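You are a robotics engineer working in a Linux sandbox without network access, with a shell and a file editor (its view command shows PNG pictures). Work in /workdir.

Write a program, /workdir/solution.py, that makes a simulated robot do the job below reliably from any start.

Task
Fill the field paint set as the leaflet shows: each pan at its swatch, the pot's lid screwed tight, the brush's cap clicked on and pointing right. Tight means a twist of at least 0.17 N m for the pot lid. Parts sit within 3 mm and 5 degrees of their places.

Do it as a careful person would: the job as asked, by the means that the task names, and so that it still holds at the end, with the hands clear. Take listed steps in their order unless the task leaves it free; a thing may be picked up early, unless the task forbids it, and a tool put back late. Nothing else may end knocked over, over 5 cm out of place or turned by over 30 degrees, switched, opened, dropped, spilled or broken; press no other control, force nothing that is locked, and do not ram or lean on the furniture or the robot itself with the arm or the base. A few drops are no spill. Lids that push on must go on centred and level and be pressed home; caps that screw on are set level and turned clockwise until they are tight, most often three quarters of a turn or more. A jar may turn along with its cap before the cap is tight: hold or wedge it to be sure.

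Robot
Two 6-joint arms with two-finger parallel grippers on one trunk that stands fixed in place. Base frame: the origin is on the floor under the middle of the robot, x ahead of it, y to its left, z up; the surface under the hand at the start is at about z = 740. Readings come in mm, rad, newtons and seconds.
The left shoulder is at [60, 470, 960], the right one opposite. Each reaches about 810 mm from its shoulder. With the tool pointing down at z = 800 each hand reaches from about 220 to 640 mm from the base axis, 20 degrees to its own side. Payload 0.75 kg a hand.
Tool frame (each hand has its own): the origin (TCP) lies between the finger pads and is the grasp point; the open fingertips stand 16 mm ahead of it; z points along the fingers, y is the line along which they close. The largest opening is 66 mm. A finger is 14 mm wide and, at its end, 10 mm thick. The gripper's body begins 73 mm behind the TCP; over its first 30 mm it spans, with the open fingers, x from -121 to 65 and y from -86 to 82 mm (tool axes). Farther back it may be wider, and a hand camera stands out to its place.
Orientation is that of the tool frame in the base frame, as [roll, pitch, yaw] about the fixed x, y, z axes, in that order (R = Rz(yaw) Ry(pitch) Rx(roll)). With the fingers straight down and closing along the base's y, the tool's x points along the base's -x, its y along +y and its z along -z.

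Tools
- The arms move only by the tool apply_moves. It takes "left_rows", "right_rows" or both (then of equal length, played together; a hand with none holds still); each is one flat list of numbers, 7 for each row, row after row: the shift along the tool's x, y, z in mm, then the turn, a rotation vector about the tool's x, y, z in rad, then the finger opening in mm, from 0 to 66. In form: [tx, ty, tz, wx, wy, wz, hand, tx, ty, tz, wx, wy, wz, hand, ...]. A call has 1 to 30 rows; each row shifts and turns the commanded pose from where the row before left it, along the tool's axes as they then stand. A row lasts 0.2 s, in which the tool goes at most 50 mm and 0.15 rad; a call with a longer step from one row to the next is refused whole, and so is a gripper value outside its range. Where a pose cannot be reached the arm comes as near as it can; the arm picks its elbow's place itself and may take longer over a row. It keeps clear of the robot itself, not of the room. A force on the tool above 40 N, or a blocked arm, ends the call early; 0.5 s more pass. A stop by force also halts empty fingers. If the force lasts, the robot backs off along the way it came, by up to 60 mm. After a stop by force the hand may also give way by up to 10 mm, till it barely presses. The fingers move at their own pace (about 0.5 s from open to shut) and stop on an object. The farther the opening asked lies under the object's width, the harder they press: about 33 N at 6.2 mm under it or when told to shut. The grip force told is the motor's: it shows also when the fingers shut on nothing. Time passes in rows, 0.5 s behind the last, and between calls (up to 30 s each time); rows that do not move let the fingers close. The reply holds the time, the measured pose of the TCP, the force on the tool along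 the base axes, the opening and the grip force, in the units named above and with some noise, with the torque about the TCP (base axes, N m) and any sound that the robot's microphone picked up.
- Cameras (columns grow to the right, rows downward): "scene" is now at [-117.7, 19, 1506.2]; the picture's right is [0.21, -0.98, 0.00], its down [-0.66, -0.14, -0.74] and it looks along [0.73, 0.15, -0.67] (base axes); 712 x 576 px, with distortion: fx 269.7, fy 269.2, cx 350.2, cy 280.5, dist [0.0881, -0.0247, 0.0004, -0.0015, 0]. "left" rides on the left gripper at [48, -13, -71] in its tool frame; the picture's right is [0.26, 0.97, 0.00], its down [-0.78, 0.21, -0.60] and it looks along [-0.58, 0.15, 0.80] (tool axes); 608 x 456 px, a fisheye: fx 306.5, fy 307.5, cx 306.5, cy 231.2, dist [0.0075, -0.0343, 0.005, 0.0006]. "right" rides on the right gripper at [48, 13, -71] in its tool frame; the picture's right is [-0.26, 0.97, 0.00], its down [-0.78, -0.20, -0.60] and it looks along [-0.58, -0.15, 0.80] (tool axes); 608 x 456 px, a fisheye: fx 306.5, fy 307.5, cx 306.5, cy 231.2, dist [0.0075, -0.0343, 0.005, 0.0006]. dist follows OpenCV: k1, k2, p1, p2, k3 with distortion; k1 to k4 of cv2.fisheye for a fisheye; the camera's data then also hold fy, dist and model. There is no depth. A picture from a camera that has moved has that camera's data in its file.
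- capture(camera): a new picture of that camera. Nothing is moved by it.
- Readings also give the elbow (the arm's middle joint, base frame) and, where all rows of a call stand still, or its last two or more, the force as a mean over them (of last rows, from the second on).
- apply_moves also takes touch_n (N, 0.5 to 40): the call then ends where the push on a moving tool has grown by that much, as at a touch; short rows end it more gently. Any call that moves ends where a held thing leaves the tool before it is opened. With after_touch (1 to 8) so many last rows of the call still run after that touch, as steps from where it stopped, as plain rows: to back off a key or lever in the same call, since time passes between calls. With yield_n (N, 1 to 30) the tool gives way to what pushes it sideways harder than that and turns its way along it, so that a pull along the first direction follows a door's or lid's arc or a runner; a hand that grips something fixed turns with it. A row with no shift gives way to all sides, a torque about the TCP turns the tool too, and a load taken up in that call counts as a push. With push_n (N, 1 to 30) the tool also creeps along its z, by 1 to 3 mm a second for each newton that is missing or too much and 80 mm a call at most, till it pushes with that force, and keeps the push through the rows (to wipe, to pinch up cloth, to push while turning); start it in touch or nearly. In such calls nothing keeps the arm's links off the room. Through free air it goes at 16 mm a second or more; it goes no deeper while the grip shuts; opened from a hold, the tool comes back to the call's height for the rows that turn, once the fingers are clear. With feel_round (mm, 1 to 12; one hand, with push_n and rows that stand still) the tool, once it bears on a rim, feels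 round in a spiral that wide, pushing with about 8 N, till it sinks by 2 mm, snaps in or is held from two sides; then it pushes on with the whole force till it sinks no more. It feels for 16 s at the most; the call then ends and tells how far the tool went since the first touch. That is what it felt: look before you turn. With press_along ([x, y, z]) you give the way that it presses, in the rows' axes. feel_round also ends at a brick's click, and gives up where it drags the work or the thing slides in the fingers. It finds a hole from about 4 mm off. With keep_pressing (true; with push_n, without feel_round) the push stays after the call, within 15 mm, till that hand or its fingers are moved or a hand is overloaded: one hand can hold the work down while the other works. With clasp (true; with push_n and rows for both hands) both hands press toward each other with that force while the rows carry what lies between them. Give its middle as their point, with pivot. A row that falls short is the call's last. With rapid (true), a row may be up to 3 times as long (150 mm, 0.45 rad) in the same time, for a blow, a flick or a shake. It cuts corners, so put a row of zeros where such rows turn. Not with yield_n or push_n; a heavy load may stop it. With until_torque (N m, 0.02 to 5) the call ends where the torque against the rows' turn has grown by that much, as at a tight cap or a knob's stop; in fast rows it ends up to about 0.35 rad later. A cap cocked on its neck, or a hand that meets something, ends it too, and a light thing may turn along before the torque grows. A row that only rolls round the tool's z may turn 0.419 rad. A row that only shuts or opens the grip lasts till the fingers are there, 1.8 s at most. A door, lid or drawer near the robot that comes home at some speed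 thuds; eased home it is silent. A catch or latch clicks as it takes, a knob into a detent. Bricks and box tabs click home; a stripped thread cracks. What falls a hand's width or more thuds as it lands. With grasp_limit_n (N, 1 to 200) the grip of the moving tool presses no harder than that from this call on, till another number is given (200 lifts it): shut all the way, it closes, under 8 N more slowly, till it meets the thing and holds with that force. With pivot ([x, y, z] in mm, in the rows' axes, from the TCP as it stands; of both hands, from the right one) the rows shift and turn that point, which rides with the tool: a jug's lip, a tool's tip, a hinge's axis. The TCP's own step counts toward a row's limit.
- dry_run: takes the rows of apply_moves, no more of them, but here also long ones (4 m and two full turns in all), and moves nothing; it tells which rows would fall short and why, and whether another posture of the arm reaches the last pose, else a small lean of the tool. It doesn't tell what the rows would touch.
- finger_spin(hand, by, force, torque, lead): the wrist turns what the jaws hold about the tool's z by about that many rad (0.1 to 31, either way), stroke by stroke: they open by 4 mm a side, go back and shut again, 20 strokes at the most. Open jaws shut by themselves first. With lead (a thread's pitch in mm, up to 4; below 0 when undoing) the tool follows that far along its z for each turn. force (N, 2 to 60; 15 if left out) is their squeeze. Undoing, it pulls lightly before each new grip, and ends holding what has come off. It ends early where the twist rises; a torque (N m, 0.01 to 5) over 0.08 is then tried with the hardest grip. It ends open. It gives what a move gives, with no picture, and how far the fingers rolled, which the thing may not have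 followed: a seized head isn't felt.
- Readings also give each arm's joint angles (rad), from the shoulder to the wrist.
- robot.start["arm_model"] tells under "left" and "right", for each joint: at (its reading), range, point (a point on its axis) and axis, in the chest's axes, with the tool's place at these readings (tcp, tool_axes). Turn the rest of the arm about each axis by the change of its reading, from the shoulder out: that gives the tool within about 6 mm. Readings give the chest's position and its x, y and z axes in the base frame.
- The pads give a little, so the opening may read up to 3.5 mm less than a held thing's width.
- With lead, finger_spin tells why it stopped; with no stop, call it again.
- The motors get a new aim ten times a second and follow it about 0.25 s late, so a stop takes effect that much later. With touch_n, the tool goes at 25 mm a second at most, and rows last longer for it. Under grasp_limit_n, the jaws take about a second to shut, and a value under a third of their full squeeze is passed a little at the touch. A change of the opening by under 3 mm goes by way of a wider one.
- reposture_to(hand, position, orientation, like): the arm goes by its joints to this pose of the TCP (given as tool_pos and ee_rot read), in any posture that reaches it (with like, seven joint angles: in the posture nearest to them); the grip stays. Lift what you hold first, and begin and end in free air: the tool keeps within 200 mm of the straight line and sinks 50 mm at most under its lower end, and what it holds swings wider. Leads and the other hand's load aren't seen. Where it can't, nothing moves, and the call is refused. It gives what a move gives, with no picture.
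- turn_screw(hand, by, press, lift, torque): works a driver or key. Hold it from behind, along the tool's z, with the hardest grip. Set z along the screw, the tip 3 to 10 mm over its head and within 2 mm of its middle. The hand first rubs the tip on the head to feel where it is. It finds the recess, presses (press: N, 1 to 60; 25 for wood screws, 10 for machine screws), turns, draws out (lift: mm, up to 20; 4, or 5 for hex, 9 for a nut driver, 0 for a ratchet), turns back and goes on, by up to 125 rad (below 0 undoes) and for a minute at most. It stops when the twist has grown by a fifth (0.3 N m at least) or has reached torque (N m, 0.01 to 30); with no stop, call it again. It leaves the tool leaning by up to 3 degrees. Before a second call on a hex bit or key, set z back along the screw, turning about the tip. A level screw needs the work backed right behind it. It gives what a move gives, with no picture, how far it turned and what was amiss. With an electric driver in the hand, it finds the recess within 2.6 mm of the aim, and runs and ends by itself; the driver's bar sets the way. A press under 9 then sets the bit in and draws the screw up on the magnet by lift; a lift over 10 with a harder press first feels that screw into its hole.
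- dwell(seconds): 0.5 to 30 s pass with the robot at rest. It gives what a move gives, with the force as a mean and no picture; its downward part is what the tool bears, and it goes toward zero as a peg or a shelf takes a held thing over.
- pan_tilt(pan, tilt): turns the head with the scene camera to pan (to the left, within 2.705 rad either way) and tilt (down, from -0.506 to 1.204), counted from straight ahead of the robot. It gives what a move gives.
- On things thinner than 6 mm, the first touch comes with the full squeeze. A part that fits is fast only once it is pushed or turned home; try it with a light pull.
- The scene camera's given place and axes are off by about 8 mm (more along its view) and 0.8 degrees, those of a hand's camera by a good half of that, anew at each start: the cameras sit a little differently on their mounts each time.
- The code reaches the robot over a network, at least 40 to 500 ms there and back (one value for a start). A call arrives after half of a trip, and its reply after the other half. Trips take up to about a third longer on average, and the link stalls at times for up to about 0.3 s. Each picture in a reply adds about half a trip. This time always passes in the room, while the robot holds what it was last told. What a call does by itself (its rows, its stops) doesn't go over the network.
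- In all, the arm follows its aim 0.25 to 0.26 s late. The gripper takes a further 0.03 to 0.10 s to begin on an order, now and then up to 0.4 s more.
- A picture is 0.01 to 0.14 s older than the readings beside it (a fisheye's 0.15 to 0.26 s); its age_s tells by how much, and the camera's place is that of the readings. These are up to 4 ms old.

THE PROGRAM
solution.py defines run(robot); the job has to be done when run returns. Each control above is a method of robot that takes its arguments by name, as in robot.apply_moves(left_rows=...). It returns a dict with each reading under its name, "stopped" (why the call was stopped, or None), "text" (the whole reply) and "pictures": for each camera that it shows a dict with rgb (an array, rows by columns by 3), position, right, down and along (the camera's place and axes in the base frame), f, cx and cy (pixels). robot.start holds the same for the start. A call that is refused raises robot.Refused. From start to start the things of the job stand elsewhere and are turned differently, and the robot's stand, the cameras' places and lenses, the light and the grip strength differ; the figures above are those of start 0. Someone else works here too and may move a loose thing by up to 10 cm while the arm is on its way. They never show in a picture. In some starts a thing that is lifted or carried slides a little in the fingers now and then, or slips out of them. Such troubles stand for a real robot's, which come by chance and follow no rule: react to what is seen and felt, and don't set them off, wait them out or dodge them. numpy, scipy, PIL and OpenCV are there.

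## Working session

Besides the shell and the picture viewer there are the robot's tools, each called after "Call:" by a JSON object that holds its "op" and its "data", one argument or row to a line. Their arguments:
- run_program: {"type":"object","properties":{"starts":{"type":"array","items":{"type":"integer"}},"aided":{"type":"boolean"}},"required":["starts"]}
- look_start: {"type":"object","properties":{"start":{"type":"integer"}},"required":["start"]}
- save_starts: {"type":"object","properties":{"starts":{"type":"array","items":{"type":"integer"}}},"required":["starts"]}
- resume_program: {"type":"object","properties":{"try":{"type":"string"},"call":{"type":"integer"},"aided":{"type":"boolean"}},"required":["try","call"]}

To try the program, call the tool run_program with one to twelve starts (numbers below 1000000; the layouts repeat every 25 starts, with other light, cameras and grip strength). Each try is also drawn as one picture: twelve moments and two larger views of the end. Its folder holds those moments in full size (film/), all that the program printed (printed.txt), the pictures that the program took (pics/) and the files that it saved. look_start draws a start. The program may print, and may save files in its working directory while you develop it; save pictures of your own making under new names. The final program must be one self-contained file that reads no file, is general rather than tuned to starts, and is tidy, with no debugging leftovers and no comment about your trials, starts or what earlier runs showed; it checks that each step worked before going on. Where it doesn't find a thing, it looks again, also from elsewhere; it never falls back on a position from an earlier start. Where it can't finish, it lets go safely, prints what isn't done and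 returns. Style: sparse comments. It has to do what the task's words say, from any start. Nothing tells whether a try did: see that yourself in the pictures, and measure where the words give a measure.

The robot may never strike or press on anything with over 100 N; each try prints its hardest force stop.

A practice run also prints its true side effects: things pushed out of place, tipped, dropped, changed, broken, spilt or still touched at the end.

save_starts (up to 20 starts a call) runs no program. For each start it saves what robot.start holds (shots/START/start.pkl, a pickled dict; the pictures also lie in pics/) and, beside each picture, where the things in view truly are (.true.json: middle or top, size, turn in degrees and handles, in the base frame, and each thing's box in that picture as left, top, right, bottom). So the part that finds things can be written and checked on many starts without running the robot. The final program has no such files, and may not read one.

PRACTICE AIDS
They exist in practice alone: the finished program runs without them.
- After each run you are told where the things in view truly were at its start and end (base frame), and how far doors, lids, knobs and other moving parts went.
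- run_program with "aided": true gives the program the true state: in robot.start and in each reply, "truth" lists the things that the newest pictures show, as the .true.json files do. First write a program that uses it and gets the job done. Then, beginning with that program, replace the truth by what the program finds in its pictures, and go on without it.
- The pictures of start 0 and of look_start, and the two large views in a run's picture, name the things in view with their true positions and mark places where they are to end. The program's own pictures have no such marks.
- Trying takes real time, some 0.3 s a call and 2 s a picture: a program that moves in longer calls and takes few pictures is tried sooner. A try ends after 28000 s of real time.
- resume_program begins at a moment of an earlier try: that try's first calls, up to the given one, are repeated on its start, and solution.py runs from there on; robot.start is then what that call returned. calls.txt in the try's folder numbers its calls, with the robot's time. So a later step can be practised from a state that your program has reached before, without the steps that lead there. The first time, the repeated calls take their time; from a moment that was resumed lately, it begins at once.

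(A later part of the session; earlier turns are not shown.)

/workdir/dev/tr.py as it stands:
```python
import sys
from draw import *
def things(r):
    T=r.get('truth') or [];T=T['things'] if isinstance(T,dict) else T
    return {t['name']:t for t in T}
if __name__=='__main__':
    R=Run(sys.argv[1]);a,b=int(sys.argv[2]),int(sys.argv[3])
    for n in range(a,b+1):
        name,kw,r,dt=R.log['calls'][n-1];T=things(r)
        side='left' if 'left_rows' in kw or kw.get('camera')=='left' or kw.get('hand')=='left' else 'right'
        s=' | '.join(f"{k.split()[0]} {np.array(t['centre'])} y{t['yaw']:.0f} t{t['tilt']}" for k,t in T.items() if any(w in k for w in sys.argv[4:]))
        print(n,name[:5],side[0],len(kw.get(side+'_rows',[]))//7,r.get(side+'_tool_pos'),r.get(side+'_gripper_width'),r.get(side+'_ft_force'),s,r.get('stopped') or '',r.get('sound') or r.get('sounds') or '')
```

Call:
{"op": "run_program", "data": {
  "starts": [400,401,402,403,405,406,407,408,419,420,421,422]
}}

```text
start 400: the program ran to its end; ended at 1118 s after 524 calls; force stops 0; side effects: none; picture: runs/045_start400/film.png
truly, at the start (base frame, mm): paint set base middle [390.0, 81.0, 760.0], turned -94.0 degrees; yellow full pan middle [587.0, 93.0, 757.0], turned -85.0 degrees; orange full pan middle [525.0, -21.0, 757.0], turned 112.0 degrees; red full pan middle [590.0, 145.0, 757.0], turned -108.0 degrees; pink full pan middle [502.0, -98.0, 757.0], turned -4.0 degrees; purple full pan middle [531.0, 30.0, 757.0], turned -77.0 degrees; blue full pan middle [574.0, -99.0, 757.0], turned 111.0 degrees; teal full pan middle [551.0, 202.0, 757.0], turned -117.0 degrees; green full pan middle [597.0, 5.0, 757.0], turned -91.0 degrees; brown full pan middle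 [524.0, 123.0, 757.0], turned -90.0 degrees; mixing plate middle [375.0, 401.0, 753.0], turned 130.0 degrees; grey eraser middle [576.0, -49.0, 758.0], turned -95.0 degrees; water pot middle [373.0, -153.0, 771.0], turned 171.0 degrees; pocket brush middle [390.0, 241.0, 765.0], turned -94.0 degrees; pot lid middle [457.0, -166.0, 757.0], turned 62.0 degrees; brush cap middle [389.0, 306.0, 765.0], turned -94.0 degrees
truly, at the end (base frame, mm): paint set base middle [382.0, 96.0, 760.0], turned -95.0 degrees; yellow full pan middle [424.0, 185.0, 770.0], turned -95.0 degrees; orange full pan middle [422.0, 162.0, 770.0], turned -95.0 degrees; red full pan middle [420.0, 139.0, 770.0], turned 85.0 degrees; pink full pan middle [418.0, 117.0, 770.0], turned -95.0 degrees; purple full pan middle [416.0, 94.0, 770.0], turned 85.0 degrees; blue full pan middle [414.0, 71.0, 770.0], turned -95.0 degrees; teal full pan middle [412.0, 48.0, 770.0], turned -95.0 degrees; green full pan middle [410.0, 25.0, 770.0], turned 85.0 degrees; brown full pan middle [408.0, 2.0, 770.0], turned 85.0 degrees; mixing plate middle [359.0, 157.0, 771.0], turned 85.0 degrees; grey eraser middle [353.0, 82.0, 771.0], turned -95.0 degrees; water pot middle [348.0, 23.0, 784.0], turned -2.0 degrees; pocket brush middle [308.0, 65.0, 770.0], turned 175.0 degrees; pot lid middle [348.0, 23.0, 800.0], turned 77.0 degrees; brush cap middle [305.0, 26.0, 770.0], turned 175.0 degrees
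The paint set is filled.

start 401: the program ran to its end; ended at 1055 s after 471 calls; force stops 0; side effects: none; picture: runs/045_start401/film.png
truly, at the start (base frame, mm): paint set base middle [390.0, -10.0, 760.0], turned -90.0 degrees; yellow full pan middle [585.0, 16.0, 757.0], turned -81.0 degrees; orange full pan middle [520.0, -62.0, 757.0], turned -81.0 degrees; red full pan middle [587.0, 82.0, 757.0], turned -74.0 degrees; pink full pan middle [446.0, -156.0, 757.0], turned 17.0 degrees; purple full pan middle [520.0, -10.0, 757.0], turned -104.0 degrees; blue full pan middle [570.0, -158.0, 757.0], turned -40.0 degrees; teal full pan middle [520.0, 94.0, 757.0], turned -81.0 degrees; green full pan middle [585.0, -36.0, 757.0], turned -86.0 degrees; brown full pan middle [520.0, 42.0, 757.0], turned -86.0 degrees; mixing plate middle [547.0, 215.0, 758.0], turned 85.0 degrees; grey eraser middle [540.0, -267.0, 758.0], turned 165.0 degrees; water pot middle [319.0, -225.0, 771.0], turned 109.0 degrees; pocket brush middle [378.0, 149.0, 765.0], turned -90.0 degrees; pot lid middle [414.0, -255.0, 757.0], turned -45.0 degrees; brush cap middle [372.0, 214.0, 765.0], turned -90.0 degrees
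truly, at the end (base frame, mm): paint set base middle [378.0, 0.0, 760.0], turned -90.0 degrees; yellow full pan middle [412.0, 91.0, 770.0], turned -90.0 degrees; orange full pan middle [412.0, 68.0, 770.0], turned -90.0 degrees; red full pan middle [412.0, 45.0, 770.0], turned 90.0 degrees; pink full pan middle [412.0, 22.0, 770.0], turned 90.0 degrees; purple full pan middle [412.0, 0.0, 770.0], turned -90.0 degrees; blue full pan middle [412.0, -23.0, 770.0], turned 90.0 degrees; teal full pan middle [412.0, -46.0, 770.0], turned -90.0 degrees; green full pan middle [412.0, -70.0, 770.0], turned 90.0 degrees; brown full pan middle [412.0, -93.0, 770.0], turned -90.0 degrees; mixing plate middle [350.0, 58.0, 771.0], turned 90.0 degrees; grey eraser middle [351.0, -17.0, 771.0], turned -90.0 degrees; water pot middle [351.0, -76.0, 784.0], turned 31.0 degrees; pocket brush middle [307.0, -38.0, 770.0], turned -180.0 degrees; pot lid middle [351.0, -76.0, 800.0], turned 48.0 degrees; brush cap middle [308.0, -77.0, 770.0], turned -180.0 degrees
The paint set is filled.

start 402: the program ran to its end; ended at 1012 s after 468 calls; force stops 0; side effects: none; picture: runs/045_start402/film.png
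truly, at the start (base frame, mm): paint set base middle [391.0, -69.0, 760.0], turned -92.0 degrees; yellow full pan middle [607.0, -36.0, 757.0], turned 123.0 degrees; orange full pan middle [519.0, -125.0, 757.0], turned -83.0 degrees; red full pan middle [585.0, 55.0, 757.0], turned -14.0 degrees; pink full pan middle [518.0, -224.0, 757.0], turned 91.0 degrees; purple full pan middle [521.0, -73.0, 757.0], turned -106.0 degrees; blue full pan middle [610.0, -208.0, 757.0], turned 140.0 degrees; teal full pan middle [524.0, 31.0, 757.0], turned -83.0 degrees; green full pan middle [544.0, -162.0, 757.0], turned 78.0 degrees; brown full pan middle [522.0, -21.0, 757.0], turned -88.0 degrees; mixing plate middle [508.0, 234.0, 754.0], turned 131.0 degrees; grey eraser middle [539.0, -351.0, 758.0], turned 147.0 degrees; water pot middle [290.0, -306.0, 771.0], turned 116.0 degrees; pocket brush middle [384.0, 91.0, 765.0], turned -92.0 degrees; pot lid middle [435.0, -241.0, 757.0], turned 49.0 degrees; brush cap middle [381.0, 156.0, 765.0], turned -92.0 degrees
truly, at the end (base frame, mm): paint set base middle [388.0, -64.0, 760.0], turned -91.0 degrees; yellow full pan middle [424.0, 28.0, 770.0], turned 89.0 degrees; orange full pan middle [423.0, 5.0, 770.0], turned -91.0 degrees; red full pan middle [423.0, -18.0, 770.0], turned -91.0 degrees; pink full pan middle [423.0, -41.0, 770.0], turned 89.0 degrees; purple full pan middle [423.0, -64.0, 770.0], turned -91.0 degrees; blue full pan middle [422.0, -87.0, 770.0], turned -91.0 degrees; teal full pan middle [422.0, -110.0, 770.0], turned -90.0 degrees; green full pan middle [422.0, -133.0, 770.0], turned 90.0 degrees; brown full pan middle [422.0, -156.0, 770.0], turned -91.0 degrees; mixing plate middle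 [361.0, -5.0, 771.0], turned 89.0 degrees; grey eraser middle [360.0, -81.0, 771.0], turned 89.0 degrees; water pot middle [360.0, -140.0, 784.0], turned -59.0 degrees; pocket brush middle [316.0, -100.0, 770.0], turned 179.0 degrees; pot lid middle [360.0, -140.0, 800.0], turned 64.0 degrees; brush cap middle [316.0, -140.0, 770.0], turned 179.0 degrees
The paint set is filled.

start 403: the program ran to its end; ended at 978 s after 454 calls; force stops 0; side effects: none; picture: runs/045_start403/film.png
truly, at the start (base frame, mm): paint set base middle [384.0, -23.0, 760.0], turned -92.0 degrees; yellow full pan middle [579.0, 32.0, 757.0], turned -21.0 degrees; orange full pan middle [508.0, -126.0, 757.0], turned 1.0 degrees; red full pan middle [577.0, 94.0, 757.0], turned 132.0 degrees; pink full pan middle [550.0, -160.0, 757.0], turned -24.0 degrees; purple full pan middle [515.0, -51.0, 757.0], turned -167.0 degrees; blue full pan middle [576.0, -109.0, 757.0], turned -106.0 degrees; teal full pan middle [495.0, 115.0, 757.0], turned 179.0 degrees; green full pan middle [578.0, -57.0, 757.0], turned -88.0 degrees; brown full pan middle [531.0, 12.0, 757.0], turned 119.0 degrees; mixing plate middle [484.0, 262.0, 756.0], turned 34.0 degrees; grey eraser middle [538.0, -306.0, 758.0], turned -22.0 degrees; water pot middle [317.0, -202.0, 771.0], turned -8.0 degrees; pocket brush middle [379.0, 137.0, 765.0], turned -92.0 degrees; pot lid middle [385.0, -192.0, 757.0], turned -2.0 degrees; brush cap middle [375.0, 202.0, 765.0], turned -92.0 degrees
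truly, at the end (base frame, mm): paint set base middle [385.0, -19.0, 760.0], turned -91.0 degrees; yellow full pan middle [421.0, 72.0, 770.0], turned -92.0 degrees; orange full pan middle [421.0, 49.0, 770.0], turned 89.0 degrees; red full pan middle [420.0, 26.0, 770.0], turned 89.0 degrees; pink full pan middle [419.0, 3.0, 770.0], turned 89.0 degrees; purple full pan middle [419.0, -20.0, 770.0], turned -91.0 degrees; blue full pan middle [418.0, -43.0, 770.0], turned -91.0 degrees; teal full pan middle [417.0, -66.0, 770.0], turned 89.0 degrees; green full pan middle [417.0, -89.0, 770.0], turned 89.0 degrees; brown full pan middle [416.0, -112.0, 770.0], turned 89.0 degrees; mixing plate middle [358.0, 39.0, 771.0], turned -92.0 degrees; grey eraser middle [357.0, -36.0, 771.0], turned 89.0 degrees; water pot middle [355.0, -94.0, 784.0], turned -110.0 degrees; pocket brush middle [313.0, -55.0, 770.0], turned 179.0 degrees; pot lid middle [355.0, -94.0, 800.0], turned 77.0 degrees; brush cap middle [312.0, -94.0, 770.0], turned 179.0 degrees
The paint set is filled.

start 405: the program ran to its end; ended at 1088 s after 485 calls; force stops 0; side effects: none; picture: runs/045_start405/film.png
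truly, at the start (base frame, mm): paint set base middle [389.0, 57.0, 760.0], turned -91.0 degrees; yellow full pan middle [584.0, 80.0, 757.0], turned -82.0 degrees; orange full pan middle [518.0, 3.0, 757.0], turned -82.0 degrees; red full pan middle [604.0, 160.0, 757.0], turned 54.0 degrees; pink full pan middle [511.0, -98.0, 757.0], turned -174.0 degrees; purple full pan middle [519.0, 55.0, 757.0], turned -105.0 degrees; blue full pan middle [565.0, -94.0, 757.0], turned -133.0 degrees; teal full pan middle [530.0, 166.0, 757.0], turned -174.0 degrees; green full pan middle [567.0, 27.0, 757.0], turned -71.0 degrees; brown full pan middle [530.0, 99.0, 757.0], turned -59.0 degrees; mixing plate middle [471.0, 332.0, 758.0], turned 117.0 degrees; grey eraser middle [394.0, -232.0, 755.0], turned -146.0 degrees; water pot middle [337.0, -185.0, 771.0], turned 163.0 degrees; pocket brush middle [380.0, 216.0, 765.0], turned -91.0 degrees; pot lid middle [439.0, -131.0, 757.0], turned -105.0 degrees; brush cap middle [375.0, 281.0, 765.0], turned -91.0 degrees
truly, at the end (base frame, mm): paint set base middle [381.0, 65.0, 760.0], turned -88.0 degrees; yellow full pan middle [412.0, 158.0, 770.0], turned 92.0 degrees; orange full pan middle [413.0, 135.0, 770.0], turned 92.0 degrees; red full pan middle [414.0, 112.0, 770.0], turned -88.0 degrees; pink full pan middle [414.0, 89.0, 770.0], turned 92.0 degrees; purple full pan middle [414.0, 66.0, 770.0], turned -88.0 degrees; blue full pan middle [416.0, 43.0, 770.0], turned -88.0 degrees; teal full pan middle [416.0, 21.0, 770.0], turned 92.0 degrees; green full pan middle [416.0, -2.0, 770.0], turned -88.0 degrees; brown full pan middle [417.0, -25.0, 770.0], turned -88.0 degrees; mixing plate middle [351.0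, 123.0, 771.0], turned 92.0 degrees; grey eraser middle [353.0, 48.0, 771.0], turned -89.0 degrees; water pot middle [355.0, -12.0, 784.0], turned 33.0 degrees; pocket brush middle [311.0, 26.0, 770.0], turned -178.0 degrees; pot lid middle [355.0, -12.0, 800.0], turned -40.0 degrees; brush cap middle [313.0, -13.0, 770.0], turned -178.0 degrees
The paint set is filled.

start 406: the program ran to its end; ended at 1061 s after 503 calls; force stops 0; side effects: none; picture: runs/045_start406/film.png
truly, at the start (base frame, mm): paint set base middle [376.0, -7.0, 760.0], turned -89.0 degrees; yellow full pan middle [570.0, 22.0, 757.0], turned -80.0 degrees; orange full pan middle [529.0, -134.0, 757.0], turned 148.0 degrees; red full pan middle [560.0, 77.0, 757.0], turned -46.0 degrees; pink full pan middle [519.0, -188.0, 757.0], turned -19.0 degrees; purple full pan middle [506.0, -5.0, 757.0], turned -103.0 degrees; blue full pan middle [572.0, -82.0, 757.0], turned -103.0 degrees; teal full pan middle [504.0, 131.0, 757.0], turned -51.0 degrees; green full pan middle [598.0, -34.0, 757.0], turned 56.0 degrees; brown full pan middle [505.0, 47.0, 757.0], turned -85.0 degrees; mixing plate middle [383.0, 315.0, 753.0], turned -58.0 degrees; grey eraser middle [320.0, -279.0, 758.0], turned 78.0 degrees; water pot middle [344.0, -208.0, 771.0], turned -89.0 degrees; pocket brush middle [361.0, 152.0, 765.0], turned -89.0 degrees; pot lid middle [429.0, -234.0, 757.0], turned 0.0 degrees; brush cap middle [354.0, 217.0, 765.0], turned -89.0 degrees
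truly, at the end (base frame, mm): paint set base middle [371.0, -5.0, 760.0], turned -87.0 degrees; yellow full pan middle [400.0, 89.0, 770.0], turned -87.0 degrees; orange full pan middle [401.0, 66.0, 770.0], turned -87.0 degrees; red full pan middle [403.0, 43.0, 770.0], turned 93.0 degrees; pink full pan middle [404.0, 20.0, 770.0], turned 93.0 degrees; purple full pan middle [405.0, -3.0, 770.0], turned -87.0 degrees; blue full pan middle [406.0, -26.0, 770.0], turned -87.0 degrees; teal full pan middle [407.0, -49.0, 770.0], turned -87.0 degrees; green full pan middle [408.0, -72.0, 770.0], turned 93.0 degrees; brown full pan middle [410.0, -95.0, 770.0], turned -87.0 degrees; mixing plate middle [340.0, 52.0, 771.0], turned 93.0 degrees; grey eraser middle [344.0, -24.0, 771.0], turned 93.0 degrees; water pot middle [347.0, -82.0, 784.0], turned 165.0 degrees; pocket brush middle [303.0, -46.0, 770.0], turned -177.0 degrees; pot lid middle [347.0, -82.0, 800.0], turned 172.0 degrees; brush cap middle [305.0, -85.0, 770.0], turned -177.0 degrees
The paint set is filled.

start 407: the program ran to its end; ended at 10435 s after 4332 calls; force stops 0; side effects: none; picture: runs/045_start407/film.png
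truly, at the start (base frame, mm): paint set base middle [371.0, -6.0, 760.0], turned -89.0 degrees; yellow full pan middle [565.0, 23.0, 757.0], turned -80.0 degrees; orange full pan middle [487.0, -87.0, 757.0], turned 173.0 degrees; red full pan middle [576.0, 82.0, 757.0], turned 168.0 degrees; pink full pan middle [516.0, -153.0, 757.0], turned 24.0 degrees; purple full pan middle [501.0, -4.0, 757.0], turned -103.0 degrees; blue full pan middle [582.0, -110.0, 757.0], turned 57.0 degrees; teal full pan middle [489.0, 94.0, 757.0], turned 148.0 degrees; green full pan middle [566.0, -29.0, 757.0], turned -85.0 degrees; brown full pan middle [500.0, 48.0, 757.0], turned -85.0 degrees; mixing plate middle [538.0, 240.0, 758.0], turned 12.0 degrees; grey eraser middle [557.0, -256.0, 758.0], turned 171.0 degrees; water pot middle [310.0, -183.0, 771.0], turned 129.0 degrees; pocket brush middle [356.0, 153.0, 765.0], turned -89.0 degrees; pot lid middle [437.0, -253.0, 757.0], turned -133.0 degrees; brush cap middle [349.0, 217.0, 765.0], turned -89.0 degrees
truly, at the end (base frame, mm): paint set base middle [367.0, 6.0, 760.0], turned -88.0 degrees; yellow full pan middle [398.0, 99.0, 770.0], turned -88.0 degrees; orange full pan middle [399.0, 76.0, 770.0], turned -88.0 degrees; red full pan middle [399.0, 53.0, 770.0], turned -88.0 degrees; pink full pan middle [401.0, 30.0, 770.0], turned 92.0 degrees; purple full pan middle [401.0, 7.0, 770.0], turned -88.0 degrees; blue full pan middle [402.0, -16.0, 770.0], turned 92.0 degrees; teal full pan middle [403.0, -39.0, 770.0], turned 92.0 degrees; green full pan middle [404.0, -62.0, 770.0], turned 92.0 degrees; brown full pan middle [405.0, -85.0, 770.0], turned -87.0 degrees; mixing plate middle [337.0,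 63.0, 771.0], turned 92.0 degrees; grey eraser middle [340.0, -11.0, 771.0], turned -88.0 degrees; water pot middle [343.0, -70.0, 784.0], turned 22.0 degrees; pocket brush middle [298.0, -34.0, 770.0], turned -177.0 degrees; pot lid middle [343.0, -70.0, 800.0], turned -71.0 degrees; brush cap middle [300.0, -73.0, 770.0], turned -177.0 degrees
The paint set is filled.

start 408: the program ran to its end; ended at 1013 s after 473 calls; force stops 0; side effects: none; picture: runs/045_start408/film.png
truly, at the start (base frame, mm): paint set base middle [340.0, -60.0, 760.0], turned -90.0 degrees; yellow full pan middle [535.0, -34.0, 757.0], turned -81.0 degrees; orange full pan middle [470.0, -112.0, 757.0], turned -81.0 degrees; red full pan middle [564.0, 18.0, 757.0], turned 141.0 degrees; pink full pan middle [501.0, -156.0, 757.0], turned -65.0 degrees; purple full pan middle [456.0, -53.0, 757.0], turned -25.0 degrees; blue full pan middle [535.0, -219.0, 757.0], turned 91.0 degrees; teal full pan middle [457.0, 51.0, 757.0], turned -41.0 degrees; green full pan middle [551.0, -80.0, 757.0], turned -34.0 degrees; brown full pan middle [470.0, -8.0, 757.0], turned -86.0 degrees; mixing plate middle [434.0, 242.0, 753.0], turned -170.0 degrees; grey eraser middle [369.0, -349.0, 755.0], turned 45.0 degrees; water pot middle [282.0, -253.0, 771.0], turned -8.0 degrees; pocket brush middle [328.0, 99.0, 765.0], turned -90.0 degrees; pot lid middle [441.0, -278.0, 757.0], turned 2.0 degrees; brush cap middle [322.0, 164.0, 765.0], turned -90.0 degrees
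truly, at the end (base frame, mm): paint set base middle [342.0, -50.0, 760.0], turned -88.0 degrees; yellow full pan middle [372.0, 43.0, 770.0], turned -88.0 degrees; orange full pan middle [373.0, 20.0, 770.0], turned -88.0 degrees; red full pan middle [374.0, -3.0, 770.0], turned 92.0 degrees; pink full pan middle [375.0, -26.0, 770.0], turned -88.0 degrees; purple full pan middle [376.0, -49.0, 770.0], turned 92.0 degrees; blue full pan middle [377.0, -72.0, 770.0], turned 92.0 degrees; teal full pan middle [378.0, -95.0, 770.0], turned -88.0 degrees; green full pan middle [379.0, -118.0, 770.0], turned -88.0 degrees; brown full pan middle [380.0, -141.0, 770.0], turned -88.0 degrees; mixing plate middle [311.0, 7.0, 771.0], turned 92.0 degrees; grey eraser middle [315.0, -69.0, 771.0], turned 92.0 degrees; water pot middle [317.0, -127.0, 784.0], turned -129.0 degrees; pocket brush middle [273.0, -91.0, 770.0], turned -178.0 degrees; pot lid middle [317.0, -127.0, 800.0], turned 64.0 degrees; brush cap middle [274.0, -130.0, 770.0], turned -178.0 degrees
The paint set is filled.

start 419: the program ran to its end; ended at 934 s after 458 calls; force stops 0; side effects: none; picture: runs/045_start419/film.png
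truly, at the start (base frame, mm): paint set base middle [340.0, -60.0, 760.0], turned -90.0 degrees; yellow full pan middle [532.0, -43.0, 757.0], turned 165.0 degrees; orange full pan middle [470.0, -112.0, 757.0], turned -81.0 degrees; red full pan middle [535.0, 18.0, 757.0], turned -104.0 degrees; pink full pan middle [470.0, -164.0, 757.0], turned -86.0 degrees; purple full pan middle [470.0, -60.0, 757.0], turned -104.0 degrees; blue full pan middle [522.0, -167.0, 757.0], turned -156.0 degrees; teal full pan middle [461.0, 60.0, 757.0], turned 45.0 degrees; green full pan middle [535.0, -86.0, 757.0], turned -86.0 degrees; brown full pan middle [470.0, -8.0, 757.0], turned -86.0 degrees; mixing plate middle [519.0, 231.0, 756.0], turned -138.0 degrees; grey eraser middle [589.0, -270.0, 747.0], turned -161.0 degrees; water pot middle [310.0, -211.0, 771.0], turned 177.0 degrees; pocket brush middle [328.0, 99.0, 765.0], turned -90.0 degrees; pot lid middle [443.0, -280.0, 757.0], turned 111.0 degrees; brush cap middle [322.0, 164.0, 765.0], turned -90.0 degrees
truly, at the end (base frame, mm): paint set base middle [346.0, -51.0, 760.0], turned -88.0 degrees; yellow full pan middle [375.0, 43.0, 770.0], turned -88.0 degrees; orange full pan middle [376.0, 20.0, 770.0], turned -88.0 degrees; red full pan middle [378.0, -3.0, 770.0], turned -88.0 degrees; pink full pan middle [379.0, -26.0, 770.0], turned -88.0 degrees; purple full pan middle [379.0, -49.0, 770.0], turned -88.0 degrees; blue full pan middle [381.0, -72.0, 770.0], turned -88.0 degrees; teal full pan middle [382.0, -95.0, 770.0], turned 92.0 degrees; green full pan middle [383.0, -118.0, 770.0], turned -88.0 degrees; brown full pan middle [384.0, -141.0, 770.0], turned -88.0 degrees; mixing plate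 middle [315.0, 6.0, 771.0], turned 92.0 degrees; grey eraser middle [318.0, -69.0, 771.0], turned -87.0 degrees; water pot middle [321.0, -128.0, 784.0], turned 77.0 degrees; pocket brush middle [276.0, -91.0, 770.0], turned -178.0 degrees; pot lid middle [321.0, -128.0, 800.0], turned -164.0 degrees; brush cap middle [278.0, -130.0, 770.0], turned -178.0 degrees
The paint set is filled.

start 420: the program ran to its end; ended at 1110 s after 479 calls; force stops 0; side effects: none; picture: runs/045_start420/film.png
truly, at the start (base frame, mm): paint set base middle [342.0, 22.0, 760.0], turned -89.0 degrees; yellow full pan middle [536.0, 50.0, 757.0], turned -80.0 degrees; orange full pan middle [461.0, -42.0, 757.0], turned -155.0 degrees; red full pan middle [536.0, 102.0, 757.0], turned -103.0 degrees; pink full pan middle [522.0, -120.0, 757.0], turned 63.0 degrees; purple full pan middle [454.0, 20.0, 757.0], turned 23.0 degrees; blue full pan middle [538.0, -54.0, 757.0], turned -103.0 degrees; teal full pan middle [471.0, 127.0, 757.0], turned -80.0 degrees; green full pan middle [537.0, -2.0, 757.0], turned -85.0 degrees; brown full pan middle [471.0, 75.0, 757.0], turned -85.0 degrees; mixing plate middle [417.0, 289.0, 758.0], turned 143.0 degrees; grey eraser middle [419.0, -265.0, 755.0], turned -26.0 degrees; water pot middle [323.0, -146.0, 771.0], turned 14.0 degrees; pocket brush middle [328.0, 181.0, 765.0], turned -89.0 degrees; pot lid middle [413.0, -141.0, 757.0], turned -83.0 degrees; brush cap middle [321.0, 246.0, 765.0], turned -89.0 degrees
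truly, at the end (base frame, mm): paint set base middle [333.0, 35.0, 760.0], turned -88.0 degrees; yellow full pan middle [363.0, 129.0, 770.0], turned -88.0 degrees; orange full pan middle [364.0, 106.0, 770.0], turned -88.0 degrees; red full pan middle [365.0, 83.0, 770.0], turned -88.0 degrees; pink full pan middle [366.0, 59.0, 770.0], turned 92.0 degrees; purple full pan middle [367.0, 37.0, 770.0], turned 92.0 degrees; blue full pan middle [368.0, 14.0, 770.0], turned 92.0 degrees; teal full pan middle [369.0, -9.0, 770.0], turned -88.0 degrees; green full pan middle [370.0, -32.0, 770.0], turned 92.0 degrees; brown full pan middle [370.0, -55.0, 770.0], turned -88.0 degrees; mixing plate middle [302.0, 93.0, 771.0], turned 92.0 degrees; grey eraser middle [306.0, 18.0, 771.0], turned -88.0 degrees; water pot middle [308.0, -42.0, 784.0], turned -174.0 degrees; pocket brush middle [264.0, -5.0, 770.0], turned -178.0 degrees; pot lid middle [308.0, -42.0, 800.0], turned -94.0 degrees; brush cap middle [266.0, -44.0, 770.0], turned -178.0 degrees
The paint set is filled.

start 421: the program ran to its end; ended at 1185 s after 465 calls; force stops 0; side effects: none; picture: runs/045_start421/film.png
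truly, at the start (base frame, mm): paint set base middle [374.0, -57.0, 760.0], turned -91.0 degrees; yellow full pan middle [570.0, -34.0, 757.0], turned -82.0 degrees; orange full pan middle [503.0, -111.0, 757.0], turned -82.0 degrees; red full pan middle [570.0, 18.0, 757.0], turned -105.0 degrees; pink full pan middle [480.0, -236.0, 757.0], turned 94.0 degrees; purple full pan middle [504.0, -59.0, 757.0], turned -105.0 degrees; blue full pan middle [554.0, -170.0, 757.0], turned -55.0 degrees; teal full pan middle [501.0, 76.0, 757.0], turned -32.0 degrees; green full pan middle [559.0, -115.0, 757.0], turned 115.0 degrees; brown full pan middle [505.0, -7.0, 757.0], turned -87.0 degrees; mixing plate middle [329.0, 261.0, 753.0], turned -126.0 degrees; grey eraser middle [602.0, -166.0, 758.0], turned 165.0 degrees; water pot middle [353.0, -275.0, 771.0], turned -170.0 degrees; pocket brush middle [365.0, 102.0, 765.0], turned -91.0 degrees; pot lid middle [442.0, -302.0, 757.0], turned 72.0 degrees; brush cap middle [359.0, 167.0, 765.0], turned -91.0 degrees
truly, at the end (base frame, mm): paint set base middle [377.0, -46.0, 760.0], turned -87.0 degrees; yellow full pan middle [407.0, 47.0, 770.0], turned -87.0 degrees; orange full pan middle [407.0, 24.0, 770.0], turned -87.0 degrees; red full pan middle [408.0, 1.0, 770.0], turned 93.0 degrees; pink full pan middle [409.0, -22.0, 770.0], turned 93.0 degrees; purple full pan middle [410.0, -45.0, 770.0], turned -87.0 degrees; blue full pan middle [412.0, -68.0, 770.0], turned 93.0 degrees; teal full pan middle [413.0, -91.0, 770.0], turned -87.0 degrees; green full pan middle [414.0, -113.0, 770.0], turned -87.0 degrees; brown full pan middle [415.0, -136.0, 770.0], turned -87.0 degrees; mixing plate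 middle [346.0, 11.0, 771.0], turned 93.0 degrees; grey eraser middle [349.0, -65.0, 771.0], turned 92.0 degrees; water pot middle [352.0, -124.0, 784.0], turned 93.0 degrees; pocket brush middle [308.0, -87.0, 770.0], turned -177.0 degrees; pot lid middle [352.0, -124.0, 800.0], turned 158.0 degrees; brush cap middle [310.0, -126.0, 770.0], turned -177.0 degrees
The paint set is filled.

start 422: the program ran to its end; ended at 1047 s after 500 calls; force stops 0; side effects: none; picture: runs/045_start422/film.png
truly, at the start (base frame, mm): paint set base middle [385.0, -24.0, 760.0], turned -90.0 degrees; yellow full pan middle [609.0, -48.0, 757.0], turned -164.0 degrees; orange full pan middle [515.0, -76.0, 757.0], turned -81.0 degrees; red full pan middle [580.0, 54.0, 757.0], turned -104.0 degrees; pink full pan middle [505.0, -172.0, 757.0], turned 61.0 degrees; purple full pan middle [504.0, -16.0, 757.0], turned -83.0 degrees; blue full pan middle [581.0, -201.0, 757.0], turned 179.0 degrees; teal full pan middle [515.0, 80.0, 757.0], turned -81.0 degrees; green full pan middle [601.0, -97.0, 757.0], turned -83.0 degrees; brown full pan middle [515.0, 28.0, 757.0], turned -86.0 degrees; mixing plate middle [495.0, 248.0, 758.0], turned -141.0 degrees; grey eraser middle [611.0, -301.0, 758.0], turned -43.0 degrees; water pot middle [302.0, -225.0, 771.0], turned -71.0 degrees; pocket brush middle [373.0, 136.0, 765.0], turned -90.0 degrees; pot lid middle [450.0, -224.0, 757.0], turned -90.0 degrees; brush cap middle [367.0, 201.0, 765.0], turned -90.0 degrees
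truly, at the end (base frame, mm): paint set base middle [376.0, -8.0, 760.0], turned -89.0 degrees; yellow full pan middle [408.0, 84.0, 770.0], turned -89.0 degrees; orange full pan middle [409.0, 61.0, 770.0], turned -89.0 degrees; red full pan middle [409.0, 38.0, 770.0], turned 91.0 degrees; pink full pan middle [410.0, 15.0, 770.0], turned 91.0 degrees; purple full pan middle [410.0, -8.0, 770.0], turned -89.0 degrees; blue full pan middle [411.0, -31.0, 770.0], turned -89.0 degrees; teal full pan middle [411.0, -53.0, 770.0], turned -89.0 degrees; green full pan middle [411.0, -77.0, 770.0], turned -89.0 degrees; brown full pan middle [412.0, -99.0, 770.0], turned -89.0 degrees; mixing plate middle [347.0, 49.0, 771.0], turned 91.0 degrees; grey eraser middle [349.0, -26.0, 771.0], turned 91.0 degrees; water pot middle [351.0, -85.0, 784.0], turned -171.0 degrees; pocket brush middle [307.0, -48.0, 770.0], turned -179.0 degrees; pot lid middle [351.0, -85.0, 800.0], turned -14.0 degrees; brush cap middle [308.0, -87.0, 770.0], turned -179.0 degrees
The paint set is filled.
```

```bash
cd /workdir/runs/045_start407; cat printed.txt; ls pics | wc -l; ls film; ls pics | grep png | sort -n | awk 'NR%40==1' | tr '\n' ' '; ls -la --time-style=full-iso ../045_start*/calls.txt | awk '{print $7,$9}'
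```

```text
The paint set is filled.
3840
00_0s.png
01_137s.png
02_356s.png
03_1074s.png
04_1643s.png
05_2489s.png
06_3403s.png
07_4186s.png
08_5151s.png
09_7022s.png
10_8632s.png
11_10435s.png
000_left.png 173_right.png 364_right.png 453_right.png 540_right.png 628_left.png 716_right.png 801_left.png 888_right.png 974_right.png 1061_left.png 1148_right.png 1236_left.png 1323_right.png 1409_left.png 1494_left.png 1579_left.png 1667_right.png 1800_left.png 1888_right.png 1973_right.png 2059_left.png 2143_left.png 2228_left.png 2314_right.png 2400_left.png 2487_left.png 2572_right.png 2657_right.png 2741_left.png 2828_left.png 2914_left.png 2999_right.png 3086_right.png 3171_right.png 3255_right.png 3340_right.png 3426_right.png 3510_left.png 3597_right.png 3684_right.png 3768_right.png 3853_left.png 3941_right.png 4025_right.png 4111_right.png 4196_left.png 4284_right.png 00:00:00.000000000 ../045_start400/calls.txt
00:00:00.000000000 ../045_start401/calls.txt
00:00:00.000000000 ../045_start402/calls.txt
00:00:00.000000000 ../045_start403/calls.txt
00:00:00.000000000 ../045_start405/calls.txt
00:00:00.000000000 ../045_start406/calls.txt
00:00:00.000000000 ../045_start407/calls.txt
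00:00:00.000000000 ../045_start408/calls.txt
00:00:00.000000000 ../045_start419/calls.txt
00:00:00.000000000 ../045_start420/calls.txt
00:00:00.000000000 ../045_start421/calls.txt
00:00:00.000000000 ../045_start422/calls.txt
```

View /workdir/runs/045_start407/film.png

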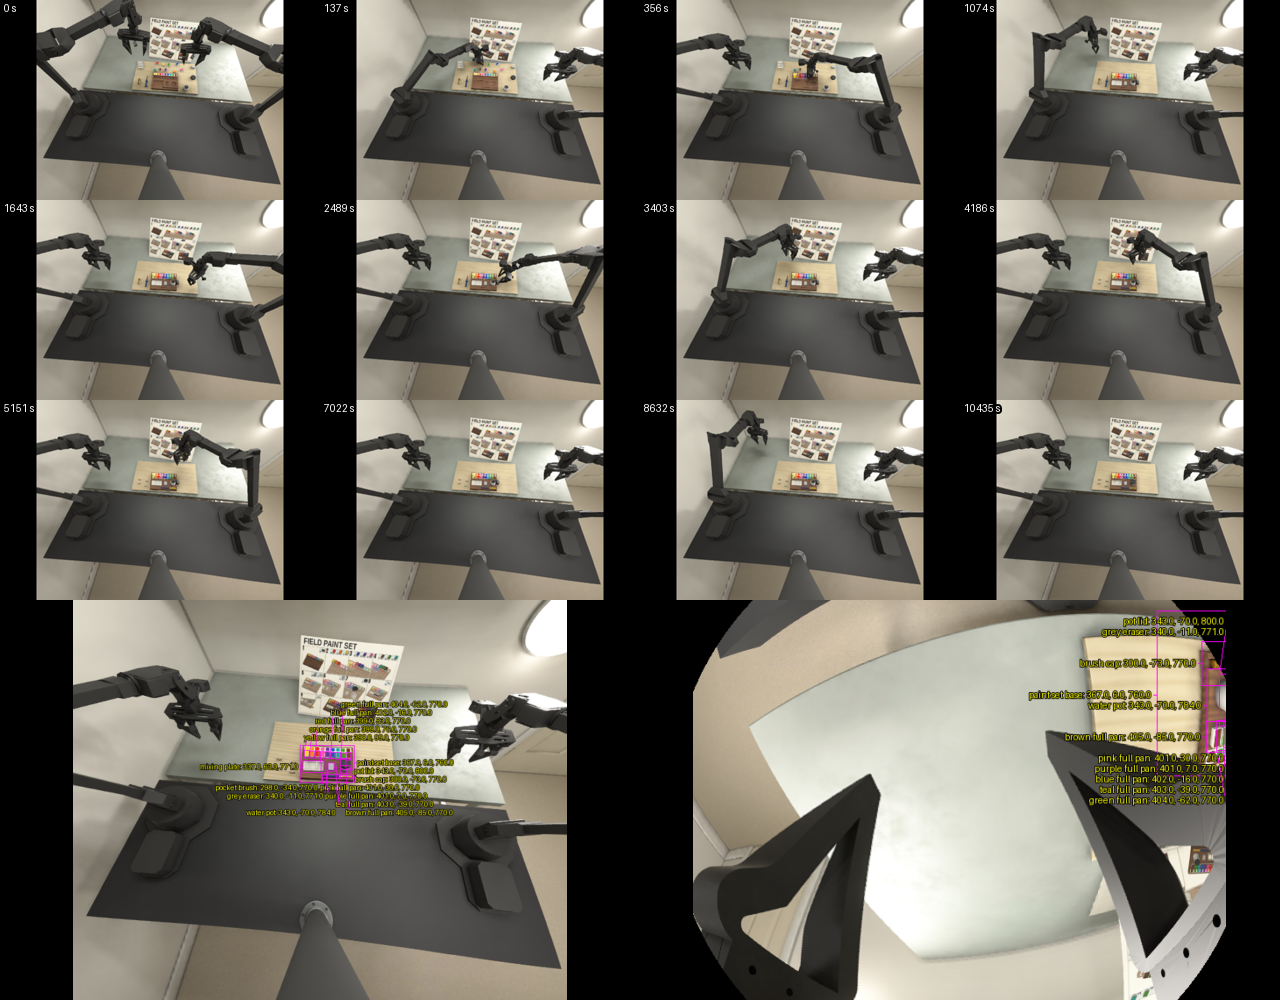

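```bash
cd /workdir/runs/045_start407; ls pics | grep png | sort -n | awk -F_ '$1>250 && $1<420' | tr '\n' ' '; echo; python3 - <<'E'
import re
L=[l.split() for l in open('calls.txt') if l[0].isdigit()]
# runs of non-capture calls longer than 5 = handling
runs=[];c=0
for l in L:
    if l[3]=='capture':
        if c>4 and int(l[0])>300: runs.append((int(l[0]),float(l[1]),c))
        c=0
    else: c+=1
print(runs)
E
cat /workdir/dev/mosaic.py
```

```text
252_right.png 255_left.png 261_left.png 263_left.png 272_left.png 276_right.png 283_right.png 285_right.png 294_right.png 297_left.png 306_left.png 308_left.png 313_left.png 315_left.png 325_left.png 328_right.png 330_right.png 336_right.png 338_right.png 347_right.png 349_right.png 355_right.png 358_right.png 360_right.png 362_right.png 364_right.png 366_right.png 368_right.png 371_right.png 373_right.png 376_left.png 378_left.png 380_left.png 382_left.png 384_left.png 387_right.png 390_right.png 392_right.png 394_right.png 396_right.png 398_right.png 400_right.png 402_right.png 404_right.png 407_right.png 409_right.png 411_right.png 413_right.png 415_right.png 417_right.png 
[(304, 685.6, 8), (1664, 3883.1, 5), (1680, 3921.8, 6), (1707, 3983.1, 17), (1723, 4024.4, 15), (4247, 10228.0, 6), (4262, 10255.1, 5), (4276, 10302.4, 11), (4291, 10342.1, 14), (4300, 10358.7, 6), (4313, 10391.7, 10), (4322, 10406.9, 8)]
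import sys,glob,cv2,numpy as np
run=sys.argv[1]; a,b=int(sys.argv[2]),int(sys.argv[3]); cols=int(sys.argv[4]) if len(sys.argv)>4 else 3
fs=[f for f in sorted(glob.glob(f'/workdir/runs/{run}/pics/*.png'),key=lambda f:int(f.split('/')[-1].split('_')[0])) if a<=int(f.split('/')[-1].split('_')[0])<=b and 'scene' not in f]
ims=[]
for f in fs:
    im=cv2.imread(f); cv2.putText(im,f.split('/')[-1],(5,20),0,0.7,(0,255,0),2); ims.append(im)
while len(ims)%cols: ims.append(np.zeros_like(ims[0]))
M=np.vstack([np.hstack(ims[i:i+cols]) for i in range(0,len(ims),cols)])
s=min(1,1850/M.shape[1],1850/M.shape[0]); cv2.imwrite('img/a.png',cv2.resize(M,None,fx=s,fy=s,interpolation=cv2.INTER_AREA)); print(len(fs))
```

```bash
cd /workdir/dev; python3 mosaic.py 045_start407 328 368 4
```

```text
13
```

View /workdir/dev/img/a.png

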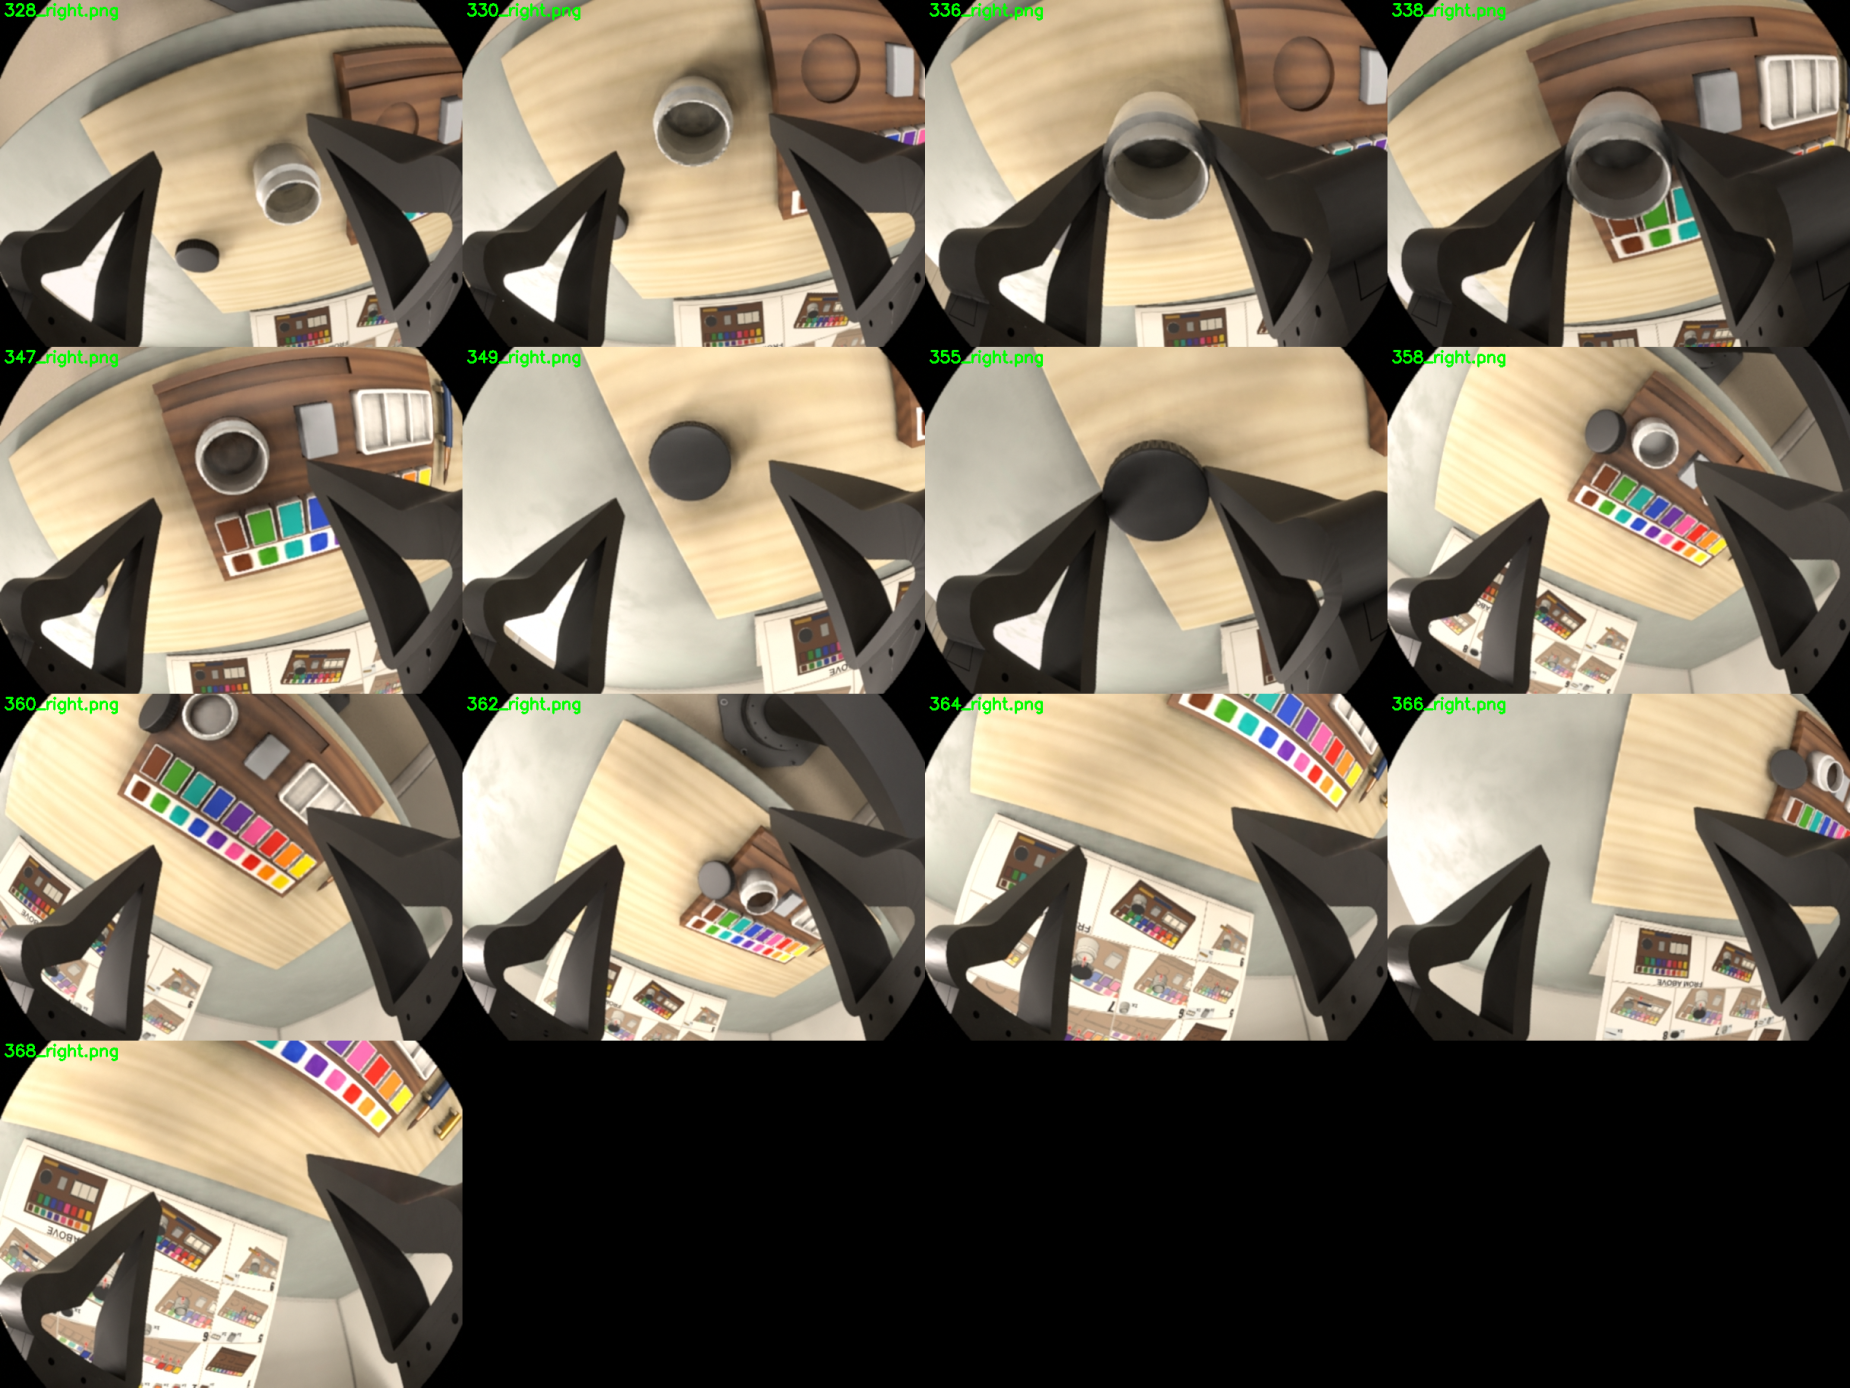

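```bash
cd /workdir/dev; export OMP_NUM_THREADS=1 OPENBLAS_NUM_THREADS=1; cat ../runs/045_start407/pics/358_right.json | head -c 900; echo; grep -n "def show" -A14 tr.py; grep -n "def around" -A6 tr.py; grep -n "def sheet" -A8 tr.py; python3 mosaic.py 045_start407 4225 4264 5
```

```text
{"position": [306.5, -142.6, 991.0], "right": [-0.6231, 0.7821, -0.0061], "down": [0.5972, 0.4809, 0.642], "along": [0.505, 0.3964, -0.7667], "f": 306.5, "cx": 306.5, "cy": 231.2, "fy": 307.5, "dist": [0.0075, -0.0343, 0.005, 0.0006], "model": "fisheye", "age_s": 0.203}
19
```

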